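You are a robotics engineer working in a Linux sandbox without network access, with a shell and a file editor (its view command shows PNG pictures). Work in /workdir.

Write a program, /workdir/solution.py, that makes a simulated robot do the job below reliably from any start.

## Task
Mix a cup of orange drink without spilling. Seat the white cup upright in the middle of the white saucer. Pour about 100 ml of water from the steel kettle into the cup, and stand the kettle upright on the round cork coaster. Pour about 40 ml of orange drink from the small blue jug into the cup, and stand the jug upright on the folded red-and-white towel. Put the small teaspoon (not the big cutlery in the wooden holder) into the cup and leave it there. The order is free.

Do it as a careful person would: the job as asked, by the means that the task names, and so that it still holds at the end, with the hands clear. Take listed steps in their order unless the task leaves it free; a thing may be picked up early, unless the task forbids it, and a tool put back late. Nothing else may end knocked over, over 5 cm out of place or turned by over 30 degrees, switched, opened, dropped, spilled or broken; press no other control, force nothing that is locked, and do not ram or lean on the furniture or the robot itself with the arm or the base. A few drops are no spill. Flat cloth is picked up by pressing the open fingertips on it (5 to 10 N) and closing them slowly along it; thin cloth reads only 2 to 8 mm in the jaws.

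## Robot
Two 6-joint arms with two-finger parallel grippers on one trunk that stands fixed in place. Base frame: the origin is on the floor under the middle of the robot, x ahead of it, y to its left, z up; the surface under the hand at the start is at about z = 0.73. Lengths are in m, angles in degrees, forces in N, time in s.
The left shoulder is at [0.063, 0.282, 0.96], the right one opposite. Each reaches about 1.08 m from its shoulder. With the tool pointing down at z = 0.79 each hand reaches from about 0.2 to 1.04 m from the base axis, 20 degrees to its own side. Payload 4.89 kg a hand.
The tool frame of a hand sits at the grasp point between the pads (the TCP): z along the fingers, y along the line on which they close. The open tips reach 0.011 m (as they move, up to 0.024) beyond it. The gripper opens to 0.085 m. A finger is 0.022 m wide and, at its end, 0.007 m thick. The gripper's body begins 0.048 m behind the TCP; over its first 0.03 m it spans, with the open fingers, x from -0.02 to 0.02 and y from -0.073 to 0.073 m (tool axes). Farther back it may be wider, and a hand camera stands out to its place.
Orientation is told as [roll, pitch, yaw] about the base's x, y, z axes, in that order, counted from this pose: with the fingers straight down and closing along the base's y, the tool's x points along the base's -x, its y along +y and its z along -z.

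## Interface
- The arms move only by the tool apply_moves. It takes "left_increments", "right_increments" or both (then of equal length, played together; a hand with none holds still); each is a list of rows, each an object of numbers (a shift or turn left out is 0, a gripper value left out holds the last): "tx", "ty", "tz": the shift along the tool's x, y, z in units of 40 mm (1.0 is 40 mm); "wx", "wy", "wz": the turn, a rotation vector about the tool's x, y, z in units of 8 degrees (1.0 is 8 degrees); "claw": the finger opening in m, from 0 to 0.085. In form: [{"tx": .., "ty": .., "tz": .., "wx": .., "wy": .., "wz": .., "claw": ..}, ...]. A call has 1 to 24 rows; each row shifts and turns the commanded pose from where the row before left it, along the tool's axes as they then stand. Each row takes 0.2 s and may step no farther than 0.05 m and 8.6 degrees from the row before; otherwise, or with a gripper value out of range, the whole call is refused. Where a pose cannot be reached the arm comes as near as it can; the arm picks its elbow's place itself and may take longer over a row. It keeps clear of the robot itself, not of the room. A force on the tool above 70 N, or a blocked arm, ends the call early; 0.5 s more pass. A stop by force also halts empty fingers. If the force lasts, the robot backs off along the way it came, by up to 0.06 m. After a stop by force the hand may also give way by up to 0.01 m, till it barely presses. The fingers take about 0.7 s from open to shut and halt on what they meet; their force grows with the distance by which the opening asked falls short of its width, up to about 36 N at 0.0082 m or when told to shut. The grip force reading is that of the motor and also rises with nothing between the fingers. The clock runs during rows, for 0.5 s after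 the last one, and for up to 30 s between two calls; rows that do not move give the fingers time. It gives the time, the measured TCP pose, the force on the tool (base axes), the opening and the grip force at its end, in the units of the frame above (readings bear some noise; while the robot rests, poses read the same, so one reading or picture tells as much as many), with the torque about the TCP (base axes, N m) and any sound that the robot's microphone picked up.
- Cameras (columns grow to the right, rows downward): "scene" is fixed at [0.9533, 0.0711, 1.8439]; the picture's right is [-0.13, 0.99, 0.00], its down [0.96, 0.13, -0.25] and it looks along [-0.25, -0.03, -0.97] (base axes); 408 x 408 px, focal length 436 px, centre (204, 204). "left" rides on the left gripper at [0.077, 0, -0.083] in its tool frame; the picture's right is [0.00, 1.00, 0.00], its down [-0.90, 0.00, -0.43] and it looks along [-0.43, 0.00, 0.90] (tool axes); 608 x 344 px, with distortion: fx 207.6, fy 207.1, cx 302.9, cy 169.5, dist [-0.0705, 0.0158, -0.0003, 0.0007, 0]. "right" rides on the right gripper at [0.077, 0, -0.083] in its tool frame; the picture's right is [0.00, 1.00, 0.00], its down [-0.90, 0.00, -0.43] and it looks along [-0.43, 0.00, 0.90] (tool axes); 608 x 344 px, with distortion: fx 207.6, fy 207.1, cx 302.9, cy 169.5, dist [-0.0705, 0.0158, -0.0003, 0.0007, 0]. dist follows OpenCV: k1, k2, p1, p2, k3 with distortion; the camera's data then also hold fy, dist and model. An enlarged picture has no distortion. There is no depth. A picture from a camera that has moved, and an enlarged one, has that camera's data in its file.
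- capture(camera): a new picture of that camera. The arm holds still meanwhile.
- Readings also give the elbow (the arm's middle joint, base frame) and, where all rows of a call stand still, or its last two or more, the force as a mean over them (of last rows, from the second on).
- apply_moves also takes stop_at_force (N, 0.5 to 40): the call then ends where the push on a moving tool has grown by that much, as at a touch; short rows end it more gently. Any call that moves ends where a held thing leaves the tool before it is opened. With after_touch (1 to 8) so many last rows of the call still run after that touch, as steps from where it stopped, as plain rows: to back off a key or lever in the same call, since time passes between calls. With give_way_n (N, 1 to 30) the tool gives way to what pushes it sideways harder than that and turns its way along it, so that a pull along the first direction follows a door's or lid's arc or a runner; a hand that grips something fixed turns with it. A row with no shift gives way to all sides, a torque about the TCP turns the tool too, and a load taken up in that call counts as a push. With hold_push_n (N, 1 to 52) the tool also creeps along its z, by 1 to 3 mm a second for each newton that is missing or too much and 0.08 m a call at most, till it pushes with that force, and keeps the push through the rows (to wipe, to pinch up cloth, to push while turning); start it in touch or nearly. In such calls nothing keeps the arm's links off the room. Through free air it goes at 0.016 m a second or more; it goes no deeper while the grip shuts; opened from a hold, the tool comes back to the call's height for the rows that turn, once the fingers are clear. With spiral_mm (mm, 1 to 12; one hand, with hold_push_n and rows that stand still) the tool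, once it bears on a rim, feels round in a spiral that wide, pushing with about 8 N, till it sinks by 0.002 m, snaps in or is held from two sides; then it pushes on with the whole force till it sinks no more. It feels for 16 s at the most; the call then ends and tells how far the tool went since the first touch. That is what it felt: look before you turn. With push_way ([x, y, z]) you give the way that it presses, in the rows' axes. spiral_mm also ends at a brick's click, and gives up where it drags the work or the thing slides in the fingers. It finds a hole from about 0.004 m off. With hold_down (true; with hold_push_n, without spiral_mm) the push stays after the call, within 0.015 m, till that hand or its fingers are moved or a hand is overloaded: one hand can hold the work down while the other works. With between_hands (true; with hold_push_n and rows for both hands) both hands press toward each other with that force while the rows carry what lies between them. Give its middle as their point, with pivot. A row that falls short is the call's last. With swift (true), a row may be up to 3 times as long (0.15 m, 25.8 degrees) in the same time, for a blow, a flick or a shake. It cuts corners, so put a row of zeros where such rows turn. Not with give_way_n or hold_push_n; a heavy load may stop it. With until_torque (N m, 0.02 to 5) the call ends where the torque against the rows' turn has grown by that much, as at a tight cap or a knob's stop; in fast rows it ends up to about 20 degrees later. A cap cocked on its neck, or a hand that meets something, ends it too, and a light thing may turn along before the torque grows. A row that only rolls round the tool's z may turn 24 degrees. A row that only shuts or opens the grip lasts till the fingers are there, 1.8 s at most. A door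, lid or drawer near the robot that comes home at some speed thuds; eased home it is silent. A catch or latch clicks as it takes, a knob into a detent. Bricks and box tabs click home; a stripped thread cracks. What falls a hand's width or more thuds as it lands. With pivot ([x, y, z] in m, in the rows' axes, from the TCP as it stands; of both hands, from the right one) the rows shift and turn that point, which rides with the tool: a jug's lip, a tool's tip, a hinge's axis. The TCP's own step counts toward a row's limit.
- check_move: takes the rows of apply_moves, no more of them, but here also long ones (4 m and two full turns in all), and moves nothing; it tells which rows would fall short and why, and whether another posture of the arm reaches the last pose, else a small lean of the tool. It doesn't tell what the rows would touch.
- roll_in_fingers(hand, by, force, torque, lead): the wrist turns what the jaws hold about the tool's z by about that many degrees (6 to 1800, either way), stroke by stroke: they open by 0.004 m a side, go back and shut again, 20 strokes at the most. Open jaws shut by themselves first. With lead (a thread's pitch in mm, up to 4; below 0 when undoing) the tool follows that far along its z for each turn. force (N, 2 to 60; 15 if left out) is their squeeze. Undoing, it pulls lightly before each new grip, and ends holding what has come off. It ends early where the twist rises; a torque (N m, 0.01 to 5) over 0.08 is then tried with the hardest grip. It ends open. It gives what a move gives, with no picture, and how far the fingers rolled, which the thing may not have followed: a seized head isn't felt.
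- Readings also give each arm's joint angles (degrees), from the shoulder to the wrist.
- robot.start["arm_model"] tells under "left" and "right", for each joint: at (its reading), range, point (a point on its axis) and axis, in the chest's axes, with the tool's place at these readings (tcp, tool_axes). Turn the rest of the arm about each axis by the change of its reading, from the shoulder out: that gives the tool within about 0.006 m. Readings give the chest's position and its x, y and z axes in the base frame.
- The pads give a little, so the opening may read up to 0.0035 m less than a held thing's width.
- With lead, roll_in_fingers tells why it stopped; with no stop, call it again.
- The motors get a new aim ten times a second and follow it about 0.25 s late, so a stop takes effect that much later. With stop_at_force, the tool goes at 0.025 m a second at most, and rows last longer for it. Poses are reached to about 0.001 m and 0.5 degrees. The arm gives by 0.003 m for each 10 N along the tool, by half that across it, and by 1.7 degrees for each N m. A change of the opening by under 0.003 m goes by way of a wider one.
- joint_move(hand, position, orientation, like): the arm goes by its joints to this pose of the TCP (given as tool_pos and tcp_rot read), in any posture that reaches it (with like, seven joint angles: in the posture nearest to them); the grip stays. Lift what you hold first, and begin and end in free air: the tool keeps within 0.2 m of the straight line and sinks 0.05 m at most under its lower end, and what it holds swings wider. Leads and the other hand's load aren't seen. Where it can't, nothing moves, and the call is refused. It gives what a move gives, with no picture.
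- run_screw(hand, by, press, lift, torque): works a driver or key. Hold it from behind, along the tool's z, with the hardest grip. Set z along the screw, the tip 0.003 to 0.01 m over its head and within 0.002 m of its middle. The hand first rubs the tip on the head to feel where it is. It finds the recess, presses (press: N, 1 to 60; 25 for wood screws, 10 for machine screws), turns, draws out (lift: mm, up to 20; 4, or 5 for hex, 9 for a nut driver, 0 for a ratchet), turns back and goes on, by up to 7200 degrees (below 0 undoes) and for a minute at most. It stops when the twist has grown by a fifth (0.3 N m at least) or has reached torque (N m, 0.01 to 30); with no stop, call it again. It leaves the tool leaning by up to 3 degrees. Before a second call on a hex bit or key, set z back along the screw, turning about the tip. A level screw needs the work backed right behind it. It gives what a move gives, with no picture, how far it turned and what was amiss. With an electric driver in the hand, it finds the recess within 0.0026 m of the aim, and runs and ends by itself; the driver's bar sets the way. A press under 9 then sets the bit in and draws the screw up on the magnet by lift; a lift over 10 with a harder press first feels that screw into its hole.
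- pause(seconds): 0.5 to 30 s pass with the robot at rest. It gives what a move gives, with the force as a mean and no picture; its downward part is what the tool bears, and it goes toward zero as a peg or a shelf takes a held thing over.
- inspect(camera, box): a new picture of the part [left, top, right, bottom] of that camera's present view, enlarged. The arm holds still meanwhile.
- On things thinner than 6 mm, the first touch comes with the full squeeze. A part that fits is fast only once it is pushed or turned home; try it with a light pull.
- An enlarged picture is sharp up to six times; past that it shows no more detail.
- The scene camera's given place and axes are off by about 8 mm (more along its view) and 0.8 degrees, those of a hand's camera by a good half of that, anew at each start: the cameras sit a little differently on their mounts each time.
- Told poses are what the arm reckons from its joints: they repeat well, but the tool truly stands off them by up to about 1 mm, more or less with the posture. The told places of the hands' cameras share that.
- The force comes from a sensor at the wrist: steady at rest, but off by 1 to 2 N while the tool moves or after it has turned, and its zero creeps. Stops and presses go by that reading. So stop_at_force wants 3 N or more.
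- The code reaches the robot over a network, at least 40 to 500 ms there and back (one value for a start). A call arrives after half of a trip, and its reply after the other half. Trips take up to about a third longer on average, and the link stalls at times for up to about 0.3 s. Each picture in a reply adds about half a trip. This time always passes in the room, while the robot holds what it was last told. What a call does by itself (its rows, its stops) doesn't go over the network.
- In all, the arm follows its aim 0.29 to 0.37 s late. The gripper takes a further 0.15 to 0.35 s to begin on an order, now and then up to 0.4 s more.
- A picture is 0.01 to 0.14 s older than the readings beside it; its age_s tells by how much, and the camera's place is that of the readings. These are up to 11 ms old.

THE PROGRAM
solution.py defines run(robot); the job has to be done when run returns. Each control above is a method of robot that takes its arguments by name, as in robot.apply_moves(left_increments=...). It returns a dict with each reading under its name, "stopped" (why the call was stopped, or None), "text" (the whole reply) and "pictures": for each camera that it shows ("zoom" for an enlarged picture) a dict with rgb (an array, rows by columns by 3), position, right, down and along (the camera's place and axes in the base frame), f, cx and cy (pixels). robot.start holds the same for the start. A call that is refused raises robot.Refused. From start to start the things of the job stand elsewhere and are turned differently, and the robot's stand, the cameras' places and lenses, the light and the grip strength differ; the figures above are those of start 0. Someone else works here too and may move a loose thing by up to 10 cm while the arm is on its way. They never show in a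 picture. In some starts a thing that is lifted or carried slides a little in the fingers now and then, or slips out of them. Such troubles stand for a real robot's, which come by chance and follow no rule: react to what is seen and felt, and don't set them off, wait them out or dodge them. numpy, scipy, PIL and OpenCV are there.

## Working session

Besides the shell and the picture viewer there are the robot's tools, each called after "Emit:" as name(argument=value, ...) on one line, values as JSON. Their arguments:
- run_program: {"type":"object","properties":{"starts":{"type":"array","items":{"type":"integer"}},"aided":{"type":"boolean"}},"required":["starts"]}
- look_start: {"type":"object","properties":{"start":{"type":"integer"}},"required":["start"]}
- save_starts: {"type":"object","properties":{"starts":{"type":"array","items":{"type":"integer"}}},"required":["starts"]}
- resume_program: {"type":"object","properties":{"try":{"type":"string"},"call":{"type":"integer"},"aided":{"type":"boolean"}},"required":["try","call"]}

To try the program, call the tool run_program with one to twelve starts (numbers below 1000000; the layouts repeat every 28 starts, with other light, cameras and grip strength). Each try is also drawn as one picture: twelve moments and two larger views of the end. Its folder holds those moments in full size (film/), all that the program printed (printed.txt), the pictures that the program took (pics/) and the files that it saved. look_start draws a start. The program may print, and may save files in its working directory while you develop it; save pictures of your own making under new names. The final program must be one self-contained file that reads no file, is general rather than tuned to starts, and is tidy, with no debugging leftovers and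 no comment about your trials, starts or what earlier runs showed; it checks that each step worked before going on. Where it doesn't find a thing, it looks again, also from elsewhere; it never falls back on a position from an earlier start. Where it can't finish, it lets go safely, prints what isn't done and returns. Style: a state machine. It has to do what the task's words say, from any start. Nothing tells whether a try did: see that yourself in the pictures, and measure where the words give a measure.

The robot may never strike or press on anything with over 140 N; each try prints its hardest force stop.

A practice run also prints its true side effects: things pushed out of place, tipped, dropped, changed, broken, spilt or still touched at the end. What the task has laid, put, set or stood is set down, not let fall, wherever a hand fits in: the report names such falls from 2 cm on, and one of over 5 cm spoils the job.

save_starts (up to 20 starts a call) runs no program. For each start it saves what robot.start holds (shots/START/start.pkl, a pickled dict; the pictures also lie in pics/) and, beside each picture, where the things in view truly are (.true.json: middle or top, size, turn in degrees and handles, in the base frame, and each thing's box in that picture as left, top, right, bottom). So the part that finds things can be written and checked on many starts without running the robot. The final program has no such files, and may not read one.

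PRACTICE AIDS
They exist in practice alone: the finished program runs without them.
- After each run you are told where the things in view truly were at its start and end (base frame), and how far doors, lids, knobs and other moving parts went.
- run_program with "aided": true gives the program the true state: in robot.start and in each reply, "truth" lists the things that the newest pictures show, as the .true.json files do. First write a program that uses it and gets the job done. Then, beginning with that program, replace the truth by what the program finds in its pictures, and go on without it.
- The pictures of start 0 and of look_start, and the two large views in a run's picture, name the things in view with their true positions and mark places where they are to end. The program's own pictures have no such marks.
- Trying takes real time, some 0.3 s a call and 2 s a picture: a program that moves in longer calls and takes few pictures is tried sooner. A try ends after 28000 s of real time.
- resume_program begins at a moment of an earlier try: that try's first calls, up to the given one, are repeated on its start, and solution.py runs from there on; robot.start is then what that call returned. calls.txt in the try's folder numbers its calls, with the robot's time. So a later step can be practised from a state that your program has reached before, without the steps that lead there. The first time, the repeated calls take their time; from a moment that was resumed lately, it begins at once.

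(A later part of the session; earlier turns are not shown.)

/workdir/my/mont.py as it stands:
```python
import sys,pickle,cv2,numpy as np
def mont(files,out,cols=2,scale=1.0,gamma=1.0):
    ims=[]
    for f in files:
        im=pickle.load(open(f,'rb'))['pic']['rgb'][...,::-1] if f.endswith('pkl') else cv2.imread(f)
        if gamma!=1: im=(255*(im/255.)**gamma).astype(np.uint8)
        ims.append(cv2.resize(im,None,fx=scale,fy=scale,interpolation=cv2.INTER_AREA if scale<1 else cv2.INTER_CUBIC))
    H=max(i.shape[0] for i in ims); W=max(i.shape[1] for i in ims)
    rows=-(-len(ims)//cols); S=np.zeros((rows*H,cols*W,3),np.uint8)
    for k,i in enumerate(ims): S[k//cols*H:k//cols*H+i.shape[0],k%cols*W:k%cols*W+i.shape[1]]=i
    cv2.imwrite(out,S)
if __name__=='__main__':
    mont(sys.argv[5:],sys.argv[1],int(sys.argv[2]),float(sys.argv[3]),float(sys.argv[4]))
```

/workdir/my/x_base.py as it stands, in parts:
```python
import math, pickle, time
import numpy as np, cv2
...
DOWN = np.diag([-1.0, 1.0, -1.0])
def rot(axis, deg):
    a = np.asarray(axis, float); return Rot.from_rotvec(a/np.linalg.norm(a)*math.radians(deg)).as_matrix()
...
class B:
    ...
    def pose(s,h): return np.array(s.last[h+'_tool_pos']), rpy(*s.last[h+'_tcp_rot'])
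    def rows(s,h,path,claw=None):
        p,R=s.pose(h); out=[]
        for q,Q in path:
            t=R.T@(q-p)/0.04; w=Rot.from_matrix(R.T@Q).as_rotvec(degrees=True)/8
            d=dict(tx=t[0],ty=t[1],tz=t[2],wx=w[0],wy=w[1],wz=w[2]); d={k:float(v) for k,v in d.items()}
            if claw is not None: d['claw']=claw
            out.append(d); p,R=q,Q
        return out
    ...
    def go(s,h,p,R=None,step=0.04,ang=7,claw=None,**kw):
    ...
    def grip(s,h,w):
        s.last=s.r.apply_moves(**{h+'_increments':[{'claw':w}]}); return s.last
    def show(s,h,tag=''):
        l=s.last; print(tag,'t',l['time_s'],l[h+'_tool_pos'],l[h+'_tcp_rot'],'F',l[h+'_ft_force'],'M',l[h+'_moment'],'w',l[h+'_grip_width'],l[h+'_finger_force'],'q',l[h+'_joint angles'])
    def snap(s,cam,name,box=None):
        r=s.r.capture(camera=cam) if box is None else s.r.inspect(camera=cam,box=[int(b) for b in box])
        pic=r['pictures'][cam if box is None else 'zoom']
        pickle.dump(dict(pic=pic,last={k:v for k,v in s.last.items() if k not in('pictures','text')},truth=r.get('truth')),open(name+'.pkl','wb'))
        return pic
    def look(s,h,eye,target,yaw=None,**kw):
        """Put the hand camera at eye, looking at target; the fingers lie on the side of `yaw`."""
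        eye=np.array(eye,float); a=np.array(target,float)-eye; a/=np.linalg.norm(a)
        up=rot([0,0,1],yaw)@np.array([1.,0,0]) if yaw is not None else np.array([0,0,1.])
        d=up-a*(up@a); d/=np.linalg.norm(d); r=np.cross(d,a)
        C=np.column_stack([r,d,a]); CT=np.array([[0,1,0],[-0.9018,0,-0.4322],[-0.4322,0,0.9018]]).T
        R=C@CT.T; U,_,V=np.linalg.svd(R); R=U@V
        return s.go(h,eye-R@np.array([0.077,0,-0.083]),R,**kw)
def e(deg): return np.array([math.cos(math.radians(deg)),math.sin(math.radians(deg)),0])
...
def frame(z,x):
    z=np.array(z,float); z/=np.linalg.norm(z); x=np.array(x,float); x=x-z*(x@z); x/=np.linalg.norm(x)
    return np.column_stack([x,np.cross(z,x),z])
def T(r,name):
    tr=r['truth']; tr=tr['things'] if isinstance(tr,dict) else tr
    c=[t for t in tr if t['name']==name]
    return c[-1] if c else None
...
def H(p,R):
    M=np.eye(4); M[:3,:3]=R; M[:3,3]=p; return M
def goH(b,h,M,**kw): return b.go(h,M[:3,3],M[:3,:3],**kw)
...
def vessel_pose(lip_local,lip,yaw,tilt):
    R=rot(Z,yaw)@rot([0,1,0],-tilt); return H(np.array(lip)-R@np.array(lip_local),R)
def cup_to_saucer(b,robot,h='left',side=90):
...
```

```bash
cd /workdir; grep -v "^{'centre\|^\[{\|joint\|elbow\|chest\|Warn" runs/007_start22/printed.txt | cut -c1-170 | head -30; cd runs/007_start22;  python3 ../../my/mont.py ../../my/m.png 3 0.8 0.7 empty.pkl p45.pkl p51.pkl p54.pkl p56.pkl p58.pkl p60.pkl p62.pkl full.pkl
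```

```text
cupgrip t 6.1 [0.621, 0.1145, 0.7836] [-7.7, -0.2, -59.9] F [0.6, 1.2, 3.1] M [-0.02, -0.04, 0.0] w 0.0061 32.6 q [14.3, 36.9, 0.0, 96.0, 127.6, 84.5, -45.9]
cuplift t 8.3 [0.6209, 0.1143, 0.8436] [-7.9, 0.0, -59.9] F [-0.2, 0.7, 0.3] M [-0.06, -0.15, 0.02] w 0.0061 32.6 q [14.3, 31.9, 0.0, 93.7, 119.9, 84.5, -45.8]
STOP stopped in row 13 (left hand): the force on the tool changed by as much as was asked; the commanded pose now lies on the row's line, as far along as the tool got
off left 0.0043 0.4 [7.3, 53.3, 0.0, 63.1, 109.9, 85.1, -53.2]
cupdown t 13.6 [0.7981, 0.1691, 0.7883] [-8.2, 0.0, -60.3] F [0.5, 0.1, -1.8] M [0.04, -0.02, -0.01] w 0.0061 32.6 q [7.3, 53.3, 0.0, 63.1, 109.9, 85.1, -53.2]
 t 18.5 [0.7162, 0.1842, 0.8988] [0.0, -17.3, -39.9] F [0.4, -0.6, -3.0] M [0.02, -0.03, 0.01] w 0.0299 0.1 q [5.3, 28.2, 0.0, 97.6, 140.2, 80.3, -33.4]
  jmove(b,h,ik(h,[0.7,-0.29,1.1],frame([1,0,0],Z),1))
grip 29.0 F [0.0, 3.5, 2.0] M [-0.63, 0.26, -0.16] w 0.0287 (0, -95.0, [0.898, -0.183, 0.831]) None
off right 0.0018 1.1 [1.3, 44.0, 0.0, 81.9, 36.0, -96.3, 1.1]
lift 32.4 F [-1.6, 0.4, -13.6] M [-1.72, -0.17, -0.07] w 0.0325 (4, -94.0, [0.895, -0.187, 0.887]) None
over 35.4 F [-0.8, 1.5, -11.6] M [-1.6, -0.02, -0.15] w 0.0328 (5, -89.0, [0.756, -0.097, 0.872]) None
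10 40.0 F [-1.7, 1.4, -12.8] M [-1.47, -0.21, -0.22] w 0.0328 (15, -89.0, [0.757, -0.08, 0.892]) None
20 44.6 F [-1.5, 2.5, -12.9] M [-1.2, -0.21, -0.36] w 0.0328 (26, -89.0, [0.758, -0.061, 0.907]) None
30 49.0 F [-1.8, 2.1, -13.7] M [-0.88, -0.35, -0.3] w 0.0328 (36, -88.0, [0.757, -0.037, 0.919]) None
35 52.5 F [-1.4, 2.8, -12.8] M [-0.71, -0.21, -0.39] w 0.0328 (40, -89.0, [0.758, -0.033, 0.925]) None
40 56.1 F [-0.5, 3.3, -12.5] M [-0.62, -0.18, -0.47] w 0.0316 (44, -89.0, [0.758, -0.029, 0.929]) None
45 60.0 F [-1.3, 2.3, -12.5] M [-0.55, -0.13, -0.32] w 0.0299 (45, -91.0, [0.761, -0.023, 0.934]) None
48 63.3 F [-0.8, 3.4, -12.9] M [-0.53, -0.16, -0.47] w 0.0293 (46, -92.0, [0.761, -0.017, 0.935]) None
51 66.7 F [-1.1, 3.2, -12.6] M [-0.48, -0.11, -0.42] w 0.0284 (47, -92.0, [0.762, -0.012, 0.936]) None
54 70.0 F [-1.8, 2.2, -12.4] M [-0.41, -0.07, -0.31] w 0.0284 (49, -93.0, [0.763, -0.008, 0.936]) None
56 73.2 F [-1.5, 2.4, -13.1] M [-0.35, -0.17, -0.34] w 0.0281 (51, -94.0, [0.764, -0.005, 0.935]) None
58 76.3 F [-0.7, 3.3, -12.9] M [-0.27, -0.14, -0.47] w 0.0284 (53, -94.0, [0.764, -0.004, 0.934]) None
60 79.2 F [-0.9, 3.1, -13.4] M [-0.22, -0.19, -0.44] w 0.0284 (54, -95.0, [0.764, -0.001, 0.933]) None
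62 82.4 F [-1.5, 3.7, -12.6] M [-0.15, -0.09, -0.51] w 0.0284 (56, -96.0, [0.765, 0.002, 0.931]) None
back 85.7 F [-0.8, 2.6, -12.9] M [-0.94, -0.15, -0.34] w 0.0319 (34, -97.0, [0.763, -0.033, 0.923]) None
ight_finger_force: 19.4
```

View /workdir/my/m.png

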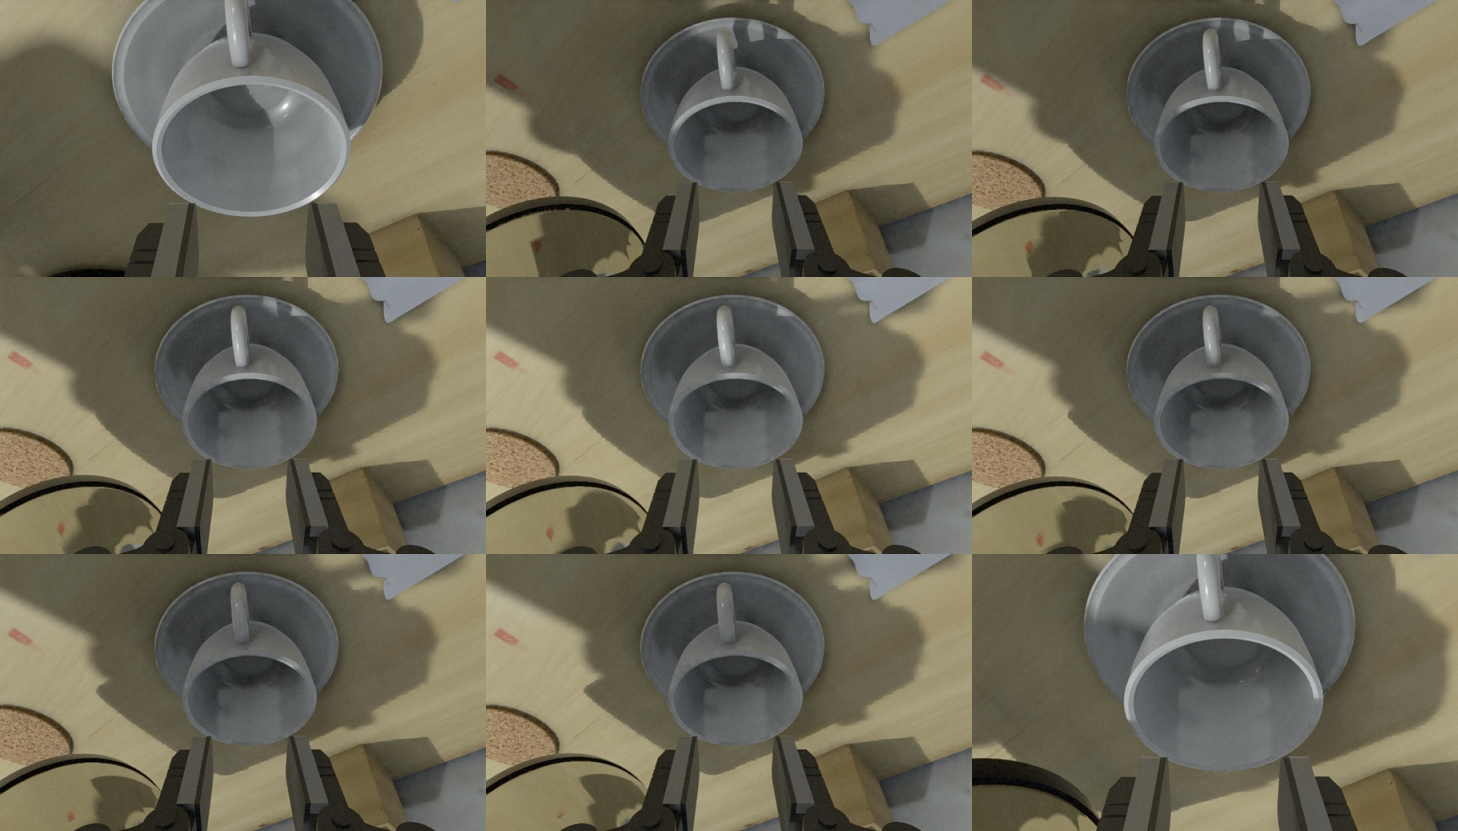

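```bash
cd /workdir; tail -6 runs/007_start22/calls.txt; sed -i 's/^import math, pickle, time/import math, pickle, time, warnings, builtins\nwarnings.simplefilter("ignore")\n_log=open("log.txt","w",buffering=1)\ndef print(*a): builtins.print(*a,file=_log)/' my/x_base.py
cat >> my/x_base.py <<'E'
def proj(pic,P):
    d=np.asarray(P)-pic['position']; z=d@pic['along']; x=d@pic['right']/z; y=d@pic['down']/z
    if 'dist' in pic:
        k1,k2,p1,p2,k3=pic['dist']; r2=x*x+y*y; g=1+k1*r2+k2*r2*r2+k3*r2**3
        x,y=x*g+2*p1*x*y+p2*(r2+2*x*x), y*g+p1*(r2+2*y*y)+2*p2*x*y
    return np.stack([pic['cx']+pic['f']*x,pic['cy']+pic.get('fy',pic['f'])*y],-1)
def kettle_true(r,name='electric kettle'):
    k=T(r,name); l=T(r,'kettle lid'); y=np.array(l['axis']); y/=np.linalg.norm(y)
    x=np.array(k['handles'][0])-k['centre']; x-=y*(x@y); x/=np.linalg.norm(x); x=rot(y,7.3)@x
    R=np.column_stack([x,y,np.cross(x,y)]); return H(np.array(k['centre'])-R@[0.0365,0,0.1015],R)
E
cat > my/e6.py <<'E'
def run(robot):
    b=B(robot); h='right'; sp=np.array([0.761,0.147,0.735])
    def st(tag):
        l=b.last; t=T(l,'electric kettle'); K=kettle_true(l); print(tag,l['time_s'],'F',l[h+'_ft_force'],'M',l[h+'_moment'],'w',l[h+'_grip_width'],(t['tilt'],t['yaw']),np.round(math.degrees(math.acos(K[2,2])),1),np.round((K@[-0.08,0,0.187,1])[:3]-sp,3),l.get('sound'))
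    b.look('left',sp+[-0.13,0.13,0.24],sp+[0,0,0.16],-45); b.show('left')
    b.snap('left','wide')
    for i in range(14):
        K=kettle_true(b.last); lip=(K@[-0.08,0,0.187,1])[:3]; p,R=b.pose(h)
        want=sp+[0,-0.02,0.115]
        Q=rot([1,0,0],-2 if i else 0)
        b.go(h,want+Q@(p-lip),Q@R,step=0.004,ang=1); st(i)
        b.snap('left','p%d'%i,[180,20,425,200])
        if i>1: b.last=robot.pause(seconds=2); b.snap('left','q%d'%i,[180,20,425,200])
        if T(b.last,'electric kettle')['tilt']>=71: break
    lip=want; p,R=b.pose(h); Q=rot([1,0,0],10); b.go(h,want+Z*0.02+Q@(p-lip),Q@R,step=0.01,ang=2); st('back')
    b.snap('left','full',[240,40,365,130])
E
cat my/x_base.py my/e6.py > solution.py
```

```text
48 79.3 s inspect
49 80.7 s apply_moves
50 82.4 s pause
51 82.5 s inspect
52 85.7 s apply_moves
53 85.8 s inspect
```

Emit:
resume_program(try="runs/007_start22", call=50, aided=true)

```text
start 22: the program ran to its end; ended at 121 s after 36 calls; force stops 0; side effects: kettle tipped; kettle is still touched; picture: runs/008_start22/film.png
truly, at the start (base frame, m): cup middle [0.571, 0.101, 0.762], turned 147.0 degrees; saucer top [0.761, 0.147, 0.735], turned -19.0 degrees; electric kettle middle [0.898, -0.18, 0.831], turned -95.0 degrees; coaster middle [0.694, -0.117, 0.733], turned -126.0 degrees; milk jug middle [0.38, -0.016, 0.78], turned -33.0 degrees; folded tea towel middle [0.501, -0.313, 0.738], turned 52.0 degrees; teaspoon middle [0.472, 0.237, 0.737], turned -11.0 degrees; kettle switch middle [0.893, -0.237, 0.929], turned to -0.0 degrees (shut 0.0, open 14.0); kettle lid middle [0.901, -0.146, 0.924], turned to -0.0 degrees (shut 0.0, open 82.0); silver sachet middle [0.737, 0.298, 0.733]; saucer middle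 [0.761, 0.147, 0.741], turned -19.0 degrees; car leaflet middle [0.759, -0.602, 0.729], its own corners [[0.896, -0.483, 0.729], [0.601, -0.512, 0.729], [0.622, -0.721, 0.729], [0.917, -0.692, 0.73]], 100% lying open
truly, at the end (base frame, m): cup middle [0.749, 0.157, 0.767], turned 146.0 degrees; saucer top [0.761, 0.147, 0.735], turned -19.0 degrees; electric kettle middle [0.748, -0.006, 0.928], turned -103.0 degrees; coaster middle [0.694, -0.117, 0.733], turned -126.0 degrees; milk jug middle [0.38, -0.016, 0.78], turned -33.0 degrees; folded tea towel middle [0.501, -0.313, 0.738], turned 52.0 degrees; teaspoon middle [0.472, 0.237, 0.737], turned -11.0 degrees; kettle switch middle [0.746, 0.054, 1.024], turned to -0.0 degrees (shut 0.0, open 14.0); kettle lid middle [0.756, 0.092, 0.941], turned to -0.0 degrees (shut 0.0, open 82.0); saucer middle [0.761, 0.147, 0.741], turned -19.0 degrees; silver sachet middle [0.737, 0.298, 0.733]; wooden cutlery holder middle [0.988, 0.121, 0.776], turned -91.0 degrees; matt spoon middle [0.997, 0.109, 0.805], turned -35.0 degrees; matt spoon middle [1.0, 0.116, 0.802], turned -41.0 degrees; matt fork middle [1.005, 0.107, 0.806], turned -51.0 degrees
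truly, parts that move: kettle switch turns from 0 (shut) to 14 (open) degrees: -0 at the start, -0 to -0 on the way, -0 at the end; kettle lid turns from 0 (shut) to 82 (open) degrees: -0 at the start, -0 to -0 on the way, -0 at the end
```

```bash
cd /workdir; cat runs/008_start22/log.txt | cut -c1-170; cd runs/008_start22; ls *.pkl | tr '\n' ' ';  python3 ../../my/mont.py ../../my/m.png 4 0.62 0.7 wide.pkl p2.pkl q2.pkl p3.pkl q3.pkl p4.pkl q4.pkl p5.pkl q5.pkl p6.pkl q6.pkl p7.pkl q7.pkl p8.pkl q8.pkl full.pkl
```

```text
 t 83.9 [0.7107, 0.1971, 0.9632] [0.4, -40.6, -45.2] F [-0.7, -0.6, -4.2] M [-0.2, -0.33, 0.1] w 0.0299 0.1 q [-2.3, 21.1, 0.0, 110.4, 161.9, 61.7, -39.5]
0 86.9 F [-1.2, 3.5, -12.6] M [-0.15, -0.06, -0.47] w 0.0287 (56, -97.0) 56.1 [ 0.002 -0.021  0.115] None
1 88.5 F [-1.4, 2.6, -13.6] M [-0.07, -0.25, -0.37] w 0.0293 (58, -98.0) 57.7 [ 0.    -0.019  0.116] None
2 90.0 F [-1.1, 3.3, -12.6] M [-0.04, -0.08, -0.46] w 0.0293 (59, -99.0) 59.3 [ 0.002 -0.019  0.116] None
3 94.2 F [-1.2, 3.1, -13.2] M [0.03, -0.15, -0.43] w 0.0293 (61, -101.0) 61.2 [ 0.001 -0.019  0.115] None
4 98.5 F [-0.4, 3.2, -12.7] M [0.12, -0.07, -0.43] w 0.0287 (63, -101.0) 62.8 [-0.001 -0.019  0.116] None
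5 102.8 F [-0.7, 3.3, -13.4] M [0.2, -0.2, -0.47] w 0.0287 (65, -102.0) 65.0 [ 0.    -0.019  0.116] None
6 107.2 F [-0.6, 3.2, -13.3] M [0.24, -0.18, -0.43] w 0.0287 (67, -104.0) 67.1 [ 0.001 -0.019  0.115] None
7 111.3 F [-0.4, 3.9, -12.4] M [0.33, -0.09, -0.55] w 0.0287 (69, -105.0) 68.7 [-0.    -0.02   0.116] None
8 115.6 F [-1.1, 3.1, -12.7] M [0.35, -0.18, -0.44] w 0.0287 (71, -108.0) 70.3 [ 0.004 -0.019  0.115] None
back 120.3 F [-1.4, 3.5, -11.6] M [0.07, -0.08, -0.5] w 0.0284 (62, -103.0) 61.5 [ 0.004 -0.023  0.132] None
full.pkl p0.pkl p1.pkl p2.pkl p3.pkl p4.pkl p5.pkl p6.pkl p7.pkl p8.pkl q2.pkl q3.pkl q4.pkl q5.pkl q6.pkl q7.pkl q8.pkl wide.pkl 
```

View /workdir/my/m.png

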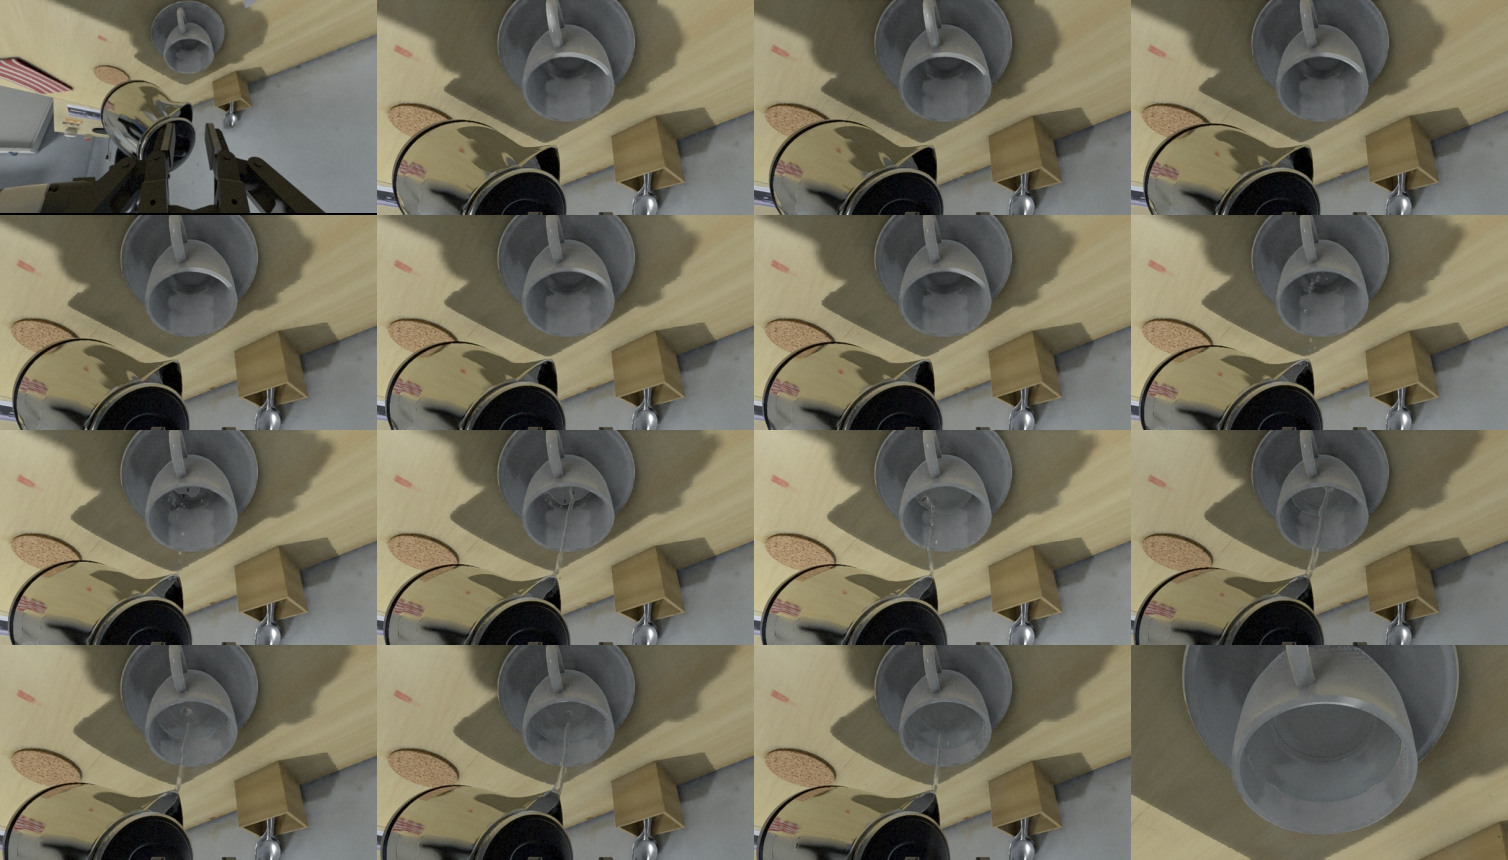

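```bash
cd /workdir; cat >> my/x_base.py <<'E'
def zoom(b,cam,name,P,half):
    h=cam; p,R=b.pose(h); m=b.r.start['pictures'][cam] if cam in b.r.start['pictures'] else dict(f=207.6,fy=207.1,cx=302.9,cy=169.5,dist=[-0.0705,0.0158,-0.0003,0.0007,0])
    pic=dict(m,position=p+R@[0.077,0,-0.083],right=R@[0,1,0],down=R@[-0.9018,0,-0.4322],along=R@[-0.4322,0,0.9018])
    pts=np.array(P)+half*np.array([pic['right'],-pic['right'],pic['down'],-pic['down']])
    uv=proj(pic,pts); lo=np.maximum(uv.min(0),0); hi=np.minimum(uv.max(0),[608,344])
    return b.snap(cam,name,[lo[0],lo[1],hi[0],hi[1]])
E
cat > my/e7.py <<'E'
def run(robot):
    b=B(robot); h='left'
    b.go('right',[0.4,-0.35,1.1],DOWN)
    sp=cup_to_saucer(b,robot,side=90)
    j=T(robot.start,'milk jug'); u=e(j['yaw']); ax=np.array(j['centre'])-0.0198*u; ax[2]=0.73
    def st(tag):
        l=b.last; t=T(l,'milk jug'); print(tag,l['time_s'],'F',l[h+'_ft_force'],'M',l[h+'_moment'],'w',l[h+'_grip_width'],l[h+'_finger_force'],t and (t['tilt'],t['yaw'],t['centre']))
    lean=20
    K=H(ax,rot(Z,j['yaw'])); G=H([0,0,0.075],rot([0,1,0],lean)@frame(-Z,[1,0,0]))
    goH(b,h,K@G@H([0,0,-0.12],np.eye(3)),claw=0.085); b.snap(h,'jpre'); goH(b,h,K@G,step=0.015); st('at'); b.grip(h,0); st('grip')
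    goH(b,h,H(Z*0.06,np.eye(3))@K@G,step=0.005); st('lift'); b.snap(h,'jheld')
    L=[-0.0395,0,0.1]; yaw=130
    def P(t,back=0.02):
        z=max(0.04+0.1*math.cos(math.radians(t)),0.064+0.025)
        return vessel_pose(L,sp+e(yaw)*back+Z*z,yaw,t)@G
    goH(b,h,P(0,0.06),step=0.015,ang=3); st('over')
    eye=sp+e(-120)*0.17+Z*0.25
    b.look('right',eye,sp+Z*0.17,60); b.show('right')
    zoom(b,'right','empty',sp+Z*0.07,0.075)
    for t in (20,30,35,39,42,45,48,51,54,57,60):
        goH(b,h,P(t,max(0.02,0.06-t*0.0012)),step=0.005,ang=1); b.last=robot.pause(seconds=2); st(t)
        if t>=30: zoom(b,'right','p%d'%t,sp+Z*0.07,0.075)
    goH(b,h,P(20,0.04),step=0.01,ang=3); st('back')
    goH(b,h,H([-0.15,0.15,0.05],np.eye(3))@P(0,0.06),step=0.01,ang=3); st('back')
    zoom(b,'right','full',sp+Z*0.05,0.06)
E
cat my/x_base.py my/e7.py > solution.py
```

```text
(no output)
```

Emit:
run_program(starts=[1], aided=true)

```text
start 1: the program ran to its end; ended at 100 s after 53 calls; force stops 0; side effects: milk jug is still touched; picture: runs/009_start1/film.png
truly, at the start (base frame, m): cup middle [0.552, 0.265, 0.762], turned -90.0 degrees; saucer top [0.726, 0.245, 0.735], turned -144.0 degrees; electric kettle middle [0.891, -0.002, 0.831], turned 14.0 degrees; coaster middle [0.664, -0.213, 0.733], turned -160.0 degrees; milk jug middle [0.576, 0.005, 0.78], turned 140.0 degrees; folded tea towel middle [0.466, -0.207, 0.738], turned -91.0 degrees; teaspoon middle [0.466, 0.114, 0.737], turned -90.0 degrees; kettle lid middle [0.857, -0.011, 0.924], turned to -0.0 degrees (shut 0.0, open 82.0); kettle switch middle [0.946, 0.012, 0.929], turned to -0.0 degrees (shut 0.0, open 14.0); saucer middle [0.726, 0.245, 0.741], turned -144.0 degrees
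truly, at the end (base frame, m): cup middle [0.726, 0.23, 0.767], turned -91.0 degrees; saucer top [0.726, 0.245, 0.735], turned -144.0 degrees; electric kettle middle [0.891, -0.002, 0.831], turned 14.0 degrees; coaster middle [0.664, -0.213, 0.733], turned -160.0 degrees; milk jug middle [0.501, 0.485, 0.874], turned 130.0 degrees; folded tea towel middle [0.466, -0.207, 0.738], turned -91.0 degrees; teaspoon middle [0.466, 0.114, 0.737], turned -90.0 degrees; saucer middle [0.726, 0.245, 0.741], turned -144.0 degrees; kettle lid middle [0.857, -0.011, 0.924], turned to -0.0 degrees (shut 0.0, open 82.0); kettle switch middle [0.946, 0.012, 0.929], turned to -0.0 degrees (shut 0.0, open 14.0); silver sachet middle [0.787, 0.398, 0.733]; matt spoon middle [0.98, 0.248, 0.805], turned -35.0 degrees; matt fork middle [0.988, 0.246, 0.806], turned -51.0 degrees; matt spoon middle [0.983, 0.255, 0.802], turned -41.0 degrees; wooden cutlery holder middle [0.971, 0.26, 0.776], turned -91.0 degrees
truly, parts that move: kettle lid turns from 0 (shut) to 82 (open) degrees: -0 at the start, -0 to -0 on the way, -0 at the end; kettle switch turns from 0 (shut) to 14 (open) degrees: -0 at the start, -0 to -0 on the way, -0 at the end
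```

```bash
cd /workdir; tail -n +6 runs/009_start1/log.txt | cut -c1-150; cd runs/009_start1; python3 ../../my/mont.py ../../my/m.png 4 0.62 0.7 jpre.pkl jheld.pkl empty.pkl p30.pkl p39.pkl p42.pkl p45.pkl p48.pkl p51.pkl p54.pkl p60.pkl full.pkl
```

```text
cupdown t 14.9 [0.7261, 0.2883, 0.7886] [-8.2, -0.3, -0.1] F [0.1, 0.5, -1.0] M [0.0, 0.08, -0.01] w 0.0063 36.1 q [-3.2, 38.9, 0.0, 93.0, 131.7, 81.8
{'centre': [0.726, 0.23, 0.767], 'yaw': -91.0, 'tilt': 0, 'foot_top_z': [0.735, 0.8]}
at 22.4 F [1.8, 0.7, 0.2] M [-0.1, 0.31, -0.09] w 0.0851 0.0 (0, 140.0, [0.576, 0.005, 0.78])
grip 24.4 F [1.8, 0.4, 0.4] M [-0.02, 0.32, -0.07] w 0.0668 35.6 (0, 140.0, [0.576, 0.005, 0.78])
lift 27.4 F [1.7, 0.3, -4.3] M [-0.08, 0.23, -0.09] w 0.0668 35.6 (0, 140.0, [0.576, 0.005, 0.84])
over 32.8 F [1.9, -0.7, -4.0] M [0.06, 0.27, -0.05] w 0.0668 36.2 (0, 130.0, [0.65, 0.334, 0.824])
 t 36.8 [0.697, 0.1947, 0.9691] [0.1, -39.1, 59.7] F [-0.6, -2.4, -3.0] M [0.54, -0.27, 0.08] w 0.0851 0.1 q [30.3, 43.4, 0.0, 72.2, 150.8, 71.9, -23.
20 44.2 F [1.9, 0.5, -4.2] M [-0.16, 0.3, 0.0] w 0.0668 35.4 (20, 130.0, [0.657, 0.327, 0.842])
30 49.6 F [1.2, 0.8, -3.8] M [-0.22, 0.2, 0.04] w 0.0668 35.7 (30, 130.0, [0.662, 0.321, 0.846])
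35 54.1 F [2.0, 1.1, -4.2] M [-0.24, 0.29, 0.09] w 0.0668 36.1 (35, 130.0, [0.664, 0.318, 0.849])
39 58.2 F [2.6, 1.1, -4.0] M [-0.26, 0.38, 0.13] w 0.0668 35.9 (38, 130.0, [0.663, 0.319, 0.85])
42 62.3 F [1.5, 1.7, -4.0] M [-0.33, 0.22, 0.14] w 0.0668 35.4 (41, 130.0, [0.663, 0.319, 0.85])
45 66.2 F [1.3, 1.7, -3.6] M [-0.35, 0.17, 0.13] w 0.0668 35.2 (44, 131.0, [0.663, 0.318, 0.851])
off left 0.002 2.5 [5.8, 38.9, 0.0, 79.0, 99.1, 107.5, -41.2]
48 70.3 F [1.7, 1.5, -4.3] M [-0.29, 0.26, 0.15] w 0.0665 35.6 (44, 131.0, [0.663, 0.319, 0.851])
off left 0.0038 5.5 [5.8, 38.9, 0.0, 79.0, 99.1, 107.5, -41.2]
51 74.8 F [2.2, 1.6, -4.4] M [-0.29, 0.32, 0.17] w 0.0665 35.2 (44, 131.0, [0.663, 0.319, 0.851])
off left 0.0058 8.5 [5.8, 38.9, 0.0, 79.0, 99.1, 107.5, -41.2]
54 80.0 F [2.3, 1.9, -4.0] M [-0.35, 0.32, 0.19] w 0.0665 35.4 (44, 131.0, [0.663, 0.319, 0.851])
off left 0.0081 11.5 [5.8, 38.9, 0.0, 79.0, 99.1, 107.5, -41.2]
57 85.7 F [1.8, 2.0, -4.3] M [-0.34, 0.27, 0.17] w 0.0665 35.1 (44, 131.0, [0.663, 0.319, 0.851])
off left 0.0106 14.5 [5.8, 38.9, 0.0, 79.0, 99.1, 107.5, -41.2]
60 92.0 F [2.3, 1.6, -4.4] M [-0.3, 0.33, 0.17] w 0.0665 35.2 (44, 131.0, [0.663, 0.319, 0.851])
back 94.5 F [2.0, 0.5, -4.3] M [-0.14, 0.31, 0.0] w 0.0665 34.6 (17, 130.0, [0.654, 0.33, 0.84])
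back 99.7 F [2.4, -0.6, -3.5] M [0.05, 0.37, -0.1] w 0.0665 35.2 (3, 130.0, [0.501, 0.485, 0.874])
```

View /workdir/my/m.png

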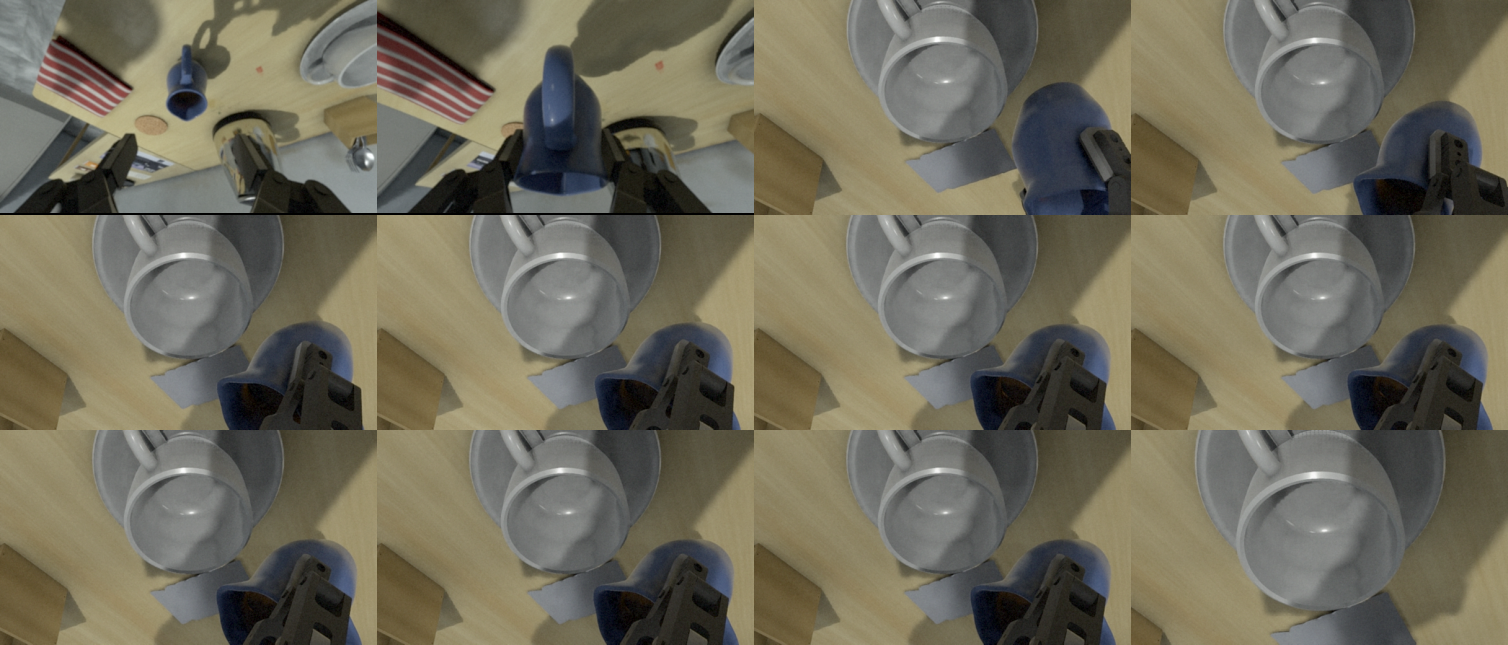

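```bash
cd /workdir; grep -n "66.2" runs/009_start1/calls.txt; cat > my/e8.py <<'E'
def run(robot):
    b=B(robot); h='left'; sp=np.array([0.726,0.245,0.735])
    def st(tag):
        l=b.last; t=T(l,'milk jug'); print(tag,l['time_s'],'F',l[h+'_ft_force'],'w',l[h+'_grip_width'],t and (t['tilt'],t['yaw'],t['centre']))
    G=H([0,0,0.075],rot([0,1,0],20)@frame(-Z,[1,0,0]))
    L=[-0.0395,0,0.1]; yaw=130
    def P(t,back=0.02):
        z=max(0.04+0.1*math.cos(math.radians(t)),0.064+0.025)
        return vessel_pose(L,sp+e(yaw)*back+Z*z,yaw,t)@G
    r=robot.check_move(left_increments=b.rows(h,[(P(t)[:3,3],P(t)[:3,:3]) for t in (48,54,60)])); print({k:v for k,v in r.items() if k!='truth'})
    eye=sp+e(-120)*0.24+Z*0.26
    b.look('right',eye,sp+Z*0.11,60); b.show('right')
    for t in (48,50,52,54,56,58,60):
        goH(b,h,P(t),step=0.005,ang=1); st(t); zoom(b,'right','p%d'%t,sp+Z*0.07,0.075); b.last=robot.pause(seconds=2); zoom(b,'right','q%d'%t,sp+Z*0.07,0.075)
    goH(b,h,P(20,0.04),step=0.01,ang=3); st('back')
    goH(b,h,H([-0.15,0.15,0.05],np.eye(3))@P(0,0.06),step=0.01,ang=3); st('back')
    zoom(b,'right','full',sp+Z*0.05,0.06)
E
cat my/x_base.py my/e8.py > solution.py
```

```text
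34:34 66.2 s pause
```

Emit:
resume_program(try="runs/009_start1", call=34, aided=true)

```text
start 1: the program ran to its end; ended at 104 s after 33 calls; force stops 0; side effects: milk jug is still touched; picture: runs/010_start1/film.png
truly, at the start (base frame, m): cup middle [0.552, 0.265, 0.762], turned -90.0 degrees; saucer top [0.726, 0.245, 0.735], turned -144.0 degrees; electric kettle middle [0.891, -0.002, 0.831], turned 14.0 degrees; coaster middle [0.664, -0.213, 0.733], turned -160.0 degrees; milk jug middle [0.576, 0.005, 0.78], turned 140.0 degrees; folded tea towel middle [0.466, -0.207, 0.738], turned -91.0 degrees; teaspoon middle [0.466, 0.114, 0.737], turned -90.0 degrees; kettle lid middle [0.857, -0.011, 0.924], turned to -0.0 degrees (shut 0.0, open 82.0); kettle switch middle [0.946, 0.012, 0.929], turned to -0.0 degrees (shut 0.0, open 14.0); saucer middle [0.726, 0.245, 0.741], turned -144.0 degrees
truly, at the end (base frame, m): cup middle [0.726, 0.23, 0.767], turned -91.0 degrees; saucer top [0.726, 0.245, 0.735], turned -144.0 degrees; electric kettle middle [0.891, -0.002, 0.831], turned 14.0 degrees; coaster middle [0.664, -0.213, 0.733], turned -160.0 degrees; milk jug middle [0.502, 0.48, 0.867], turned 131.0 degrees; folded tea towel middle [0.466, -0.207, 0.738], turned -91.0 degrees; teaspoon middle [0.466, 0.114, 0.737], turned -90.0 degrees; kettle lid middle [0.857, -0.011, 0.924], turned to -0.0 degrees (shut 0.0, open 82.0); saucer middle [0.726, 0.245, 0.741], turned -144.0 degrees; kettle switch middle [0.946, 0.012, 0.929], turned to -0.0 degrees (shut 0.0, open 14.0); silver sachet middle [0.787, 0.398, 0.733]; matt spoon middle [0.98, 0.248, 0.805], turned -35.0 degrees; matt fork middle [0.988,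 0.246, 0.806], turned -51.0 degrees; matt spoon middle [0.983, 0.255, 0.802], turned -41.0 degrees; wooden cutlery holder middle [0.971, 0.26, 0.776], turned -91.0 degrees
truly, parts that move: kettle lid turns from 0 (shut) to 82 (open) degrees: -0 at the start, -0 to -0 on the way, -0 at the end; kettle switch turns from 0 (shut) to 14 (open) degrees: -0 at the start, -0 to -0 on the way, -0 at the end
```

```bash
cd /workdir; cd runs/010_start1; cat log.txt | cut -c1-700;  python3 ../../my/mont.py ../../my/m.png 4 0.62 0.7 q48.pkl q50.pkl p52.pkl q52.pkl p54.pkl q54.pkl p56.pkl q56.pkl q58.pkl p60.pkl q60.pkl full.pkl
```

```text
{'stopped': None, 'text': 'left hand would fall short: row 2, 3 (row 2: the arm would meet the other arm; short by 0.004 m and 6.0 degrees; no clear posture reaches the last pose from here; it does with the tool turned by [-7.0, 9.0, 10.0] degrees about the base axes)', 'left hand would fall short': 'row 2, 3 (row 2: the arm would meet the other arm; short by 0.004 m and 6.0 degrees; no clear posture reaches the last pose from here; it does with the tool turned by [-7.0, 9.0, 10.0] degrees about the base axes)', 'pictures': {}}
 t 67.3 [0.6605, 0.1319, 0.9665] [0.0, -32.7, 59.7] F [-0.5, -2.3, -3.3] M [0.51, -0.25, 0.07] w 0.0851 0.1 q [28.3, 35.2, 0.0, 82.9, 146.8, 73.7, -27.2]
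48 68.8 F [1.9, 2.0, -4.5] w 0.0665 (46, 130.0, [0.663, 0.319, 0.851])
50 72.7 F [2.5, 2.2, -4.6] w 0.0665 (48, 130.0, [0.664, 0.318, 0.85])
52 76.7 F [2.0, 2.1, -4.2] w 0.0665 (49, 130.0, [0.663, 0.319, 0.85])
54 80.7 F [1.3, 2.0, -3.7] w 0.0665 (50, 130.0, [0.664, 0.318, 0.849])
56 84.7 F [2.0, 2.4, -4.6] w 0.0665 (51, 131.0, [0.664, 0.318, 0.848])
58 88.7 F [2.6, 2.0, -4.1] w 0.0665 (51, 131.0, [0.664, 0.318, 0.848])
60 92.5 F [1.7, 2.3, -5.4] w 0.0661 (45, 130.0, [0.665, 0.319, 0.843])
back 98.9 F [2.3, 0.3, -3.3] w 0.0655 (1, 131.0, [0.655, 0.328, 0.833])
back 104.2 F [1.9, 0.3, -4.3] w 0.0655 (19, 131.0, [0.502, 0.48, 0.867])
```

View /workdir/my/m.png

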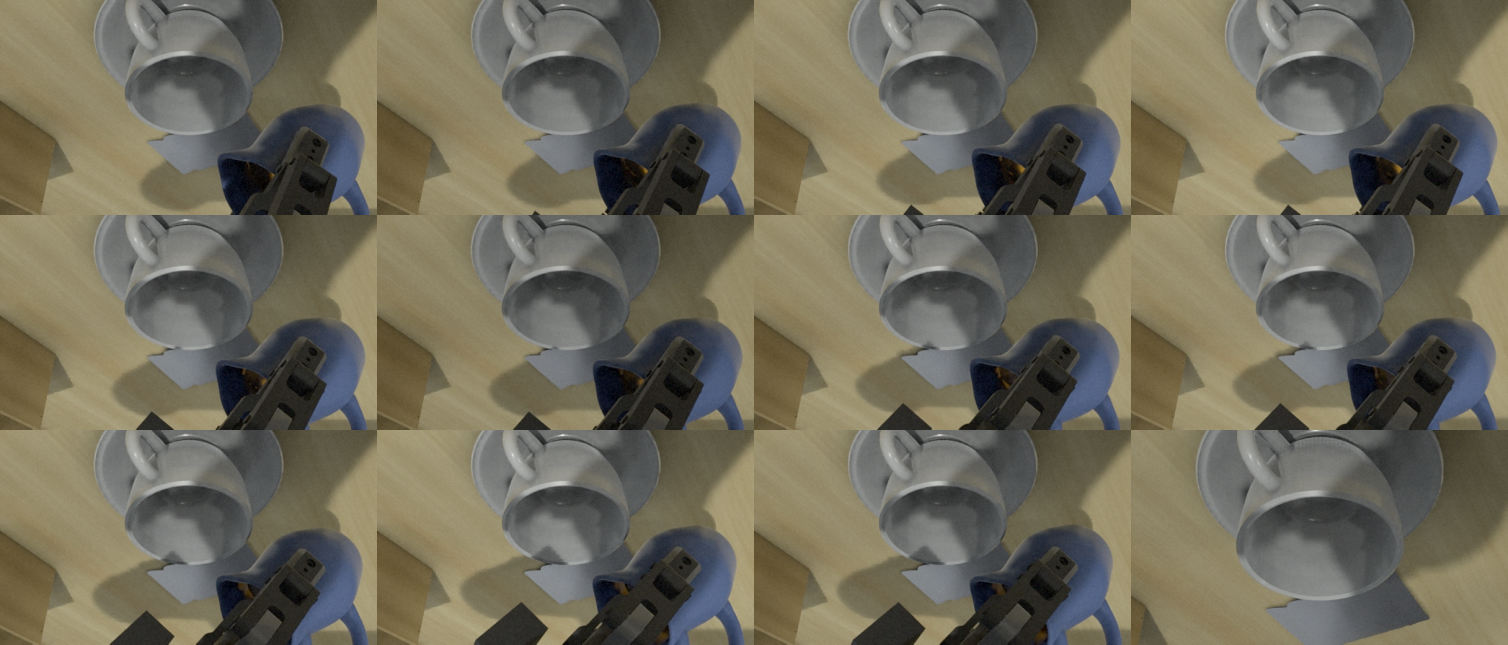

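```bash
cd /workdir; sed -n 8,12p runs/009_start1/calls.txt; cat > my/e9.py <<'E'
def run(robot):
    b=B(robot); h='left'; sp=np.array([0.726,0.245,0.735])
    def st(tag):
        l=b.last; t=T(l,'milk jug'); R=b.pose(h)[1]; print(tag,'F',l[h+'_ft_force'],'My %.2f'%(R[:,1]@l[h+'_moment']),'w',l[h+'_grip_width'],l[h+'_finger_force'],t and (t['tilt'],t['yaw'],t['centre']))
    b.snap('scene','s')
    b.last=robot.pause(seconds=0.5)
    for z,lean in ((0.066,0),(0.058,0),(0.052,0),(0.052,20),(0.046,30),(0.058,20)):
        j=T(b.last,'milk jug'); u=e(j['yaw']); ax=np.array(j['centre'])-0.0198*u; ax[2]=0.73
        K=H(ax,rot(Z,j['yaw'])); G=H([0,0,z],rot([0,1,0],lean)@frame(-Z,[1,0,0])); print('---',z,lean)
        goH(b,h,K@G@H([0,0,-0.12],np.eye(3)),claw=0.085); goH(b,h,K@G@H([0,0,-0.02],np.eye(3)),step=0.015); goH(b,h,K@G,step=0.005,stop_at_force=6); st('at'); b.grip(h,0); st('grip')
        goH(b,h,H(Z*0.04,np.eye(3))@K@G,step=0.005); st('lift')
        goH(b,h,H(Z*0.05,np.eye(3))@K@H([0,0,0],rot([0,1,0],-40))@G,step=0.01,ang=3); st('40')
        goH(b,h,H(Z*0.04,np.eye(3))@K@G,step=0.01,ang=3)
        if z==0.058 and lean==20: break
        goH(b,h,K@G,step=0.005); st('down')
        goH(b,h,K@H([0,0,0],rot([0,1,0],-8))@G,ang=1); st('twist'); goH(b,h,K@G,ang=1)
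        b.grip(h,0.085); goH(b,h,K@G@H([0,0,-0.12],np.eye(3)),step=0.015)
    L=[-0.0395,0,0.1]; yaw=130
    def P(t,back=0.02):
        z=max(0.04+0.1*math.cos(math.radians(t)),0.064+0.025)
        return vessel_pose(L,sp+e(yaw)*back+Z*z,yaw,t)@G
    goH(b,h,P(0,0.06),step=0.015,ang=3); st('over')
    b.look('right',sp+e(-130)*0.2+Z*0.3,sp+Z*0.11,50); b.show('right')
    for t in (30,45,50,53,56,59,62,65):
        goH(b,h,P(t),step=0.005,ang=1.5); st(t)
        if t>45: zoom(b,'right','p%d'%t,sp+Z*0.07,0.075); b.last=robot.pause(seconds=2); zoom(b,'right','q%d'%t,sp+Z*0.07,0.075)
    goH(b,h,P(20,0.04),step=0.01,ang=3); st('back')
    goH(b,h,H([-0.15,0.15,0.05],np.eye(3))@P(0,0.06),step=0.01,ang=3); st('back')
    zoom(b,'right','full',sp+Z*0.05,0.06)
E
cat my/x_base.py my/e9.py > solution.py
```

```text
8 16.4 s apply_moves
9 17.6 s apply_moves
10 19.9 s apply_moves
11 19.9 s capture
12 22.4 s apply_moves
```

Emit:
resume_program(try="runs/009_start1", call=9, aided=true)

```text
start 1: the program ran to its end; ended at 228 s after 100 calls; force stops 1, the hardest at 70 N; side effects: milk jug is still touched; picture: runs/011_start1/film.png
truly, at the start (base frame, m): cup middle [0.552, 0.265, 0.762], turned -90.0 degrees; saucer top [0.726, 0.245, 0.735], turned -144.0 degrees; electric kettle middle [0.891, -0.002, 0.831], turned 14.0 degrees; coaster middle [0.664, -0.213, 0.733], turned -160.0 degrees; milk jug middle [0.576, 0.005, 0.78], turned 140.0 degrees; folded tea towel middle [0.466, -0.207, 0.738], turned -91.0 degrees; teaspoon middle [0.466, 0.114, 0.737], turned -90.0 degrees; kettle lid middle [0.857, -0.011, 0.924], turned to -0.0 degrees (shut 0.0, open 82.0); kettle switch middle [0.946, 0.012, 0.929], turned to -0.0 degrees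 (shut 0.0, open 14.0); saucer middle [0.726, 0.245, 0.741], turned -144.0 degrees
truly, at the end (base frame, m): cup middle [0.729, 0.235, 0.767], turned -103.0 degrees; saucer top [0.726, 0.245, 0.735], turned -144.0 degrees; electric kettle middle [0.891, -0.002, 0.831], turned 14.0 degrees; coaster middle [0.664, -0.213, 0.733], turned -160.0 degrees; milk jug middle [0.499, 0.485, 0.87], turned 130.0 degrees; folded tea towel middle [0.466, -0.207, 0.738], turned -91.0 degrees; teaspoon middle [0.466, 0.114, 0.737], turned -90.0 degrees; saucer middle [0.726, 0.245, 0.741], turned -144.0 degrees; kettle lid middle [0.857, -0.011, 0.924], turned to -0.0 degrees (shut 0.0, open 82.0); silver sachet middle [0.787, 0.398, 0.733]; kettle switch middle [0.946, 0.012, 0.929], turned to -0.0 degrees (shut 0.0, open 14.0); matt spoon middle [0.98, 0.248, 0.805], turned -35.0 degrees; matt fork middle [0.988, 0.246, 0.806], turned -51.0 degrees; matt spoon middle [0.983, 0.255, 0.802], turned -41.0 degrees; wooden cutlery holder middle [0.971, 0.26, 0.776], turned -91.0 degrees
truly, parts that move: kettle lid turns from 0 (shut) to 82 (open) degrees: -0 at the start, -0 to -0 on the way, -0 at the end; kettle switch turns from 0 (shut) to 14 (open) degrees: -0 at the start, -0 to -0 on the way, -0 at the end
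```

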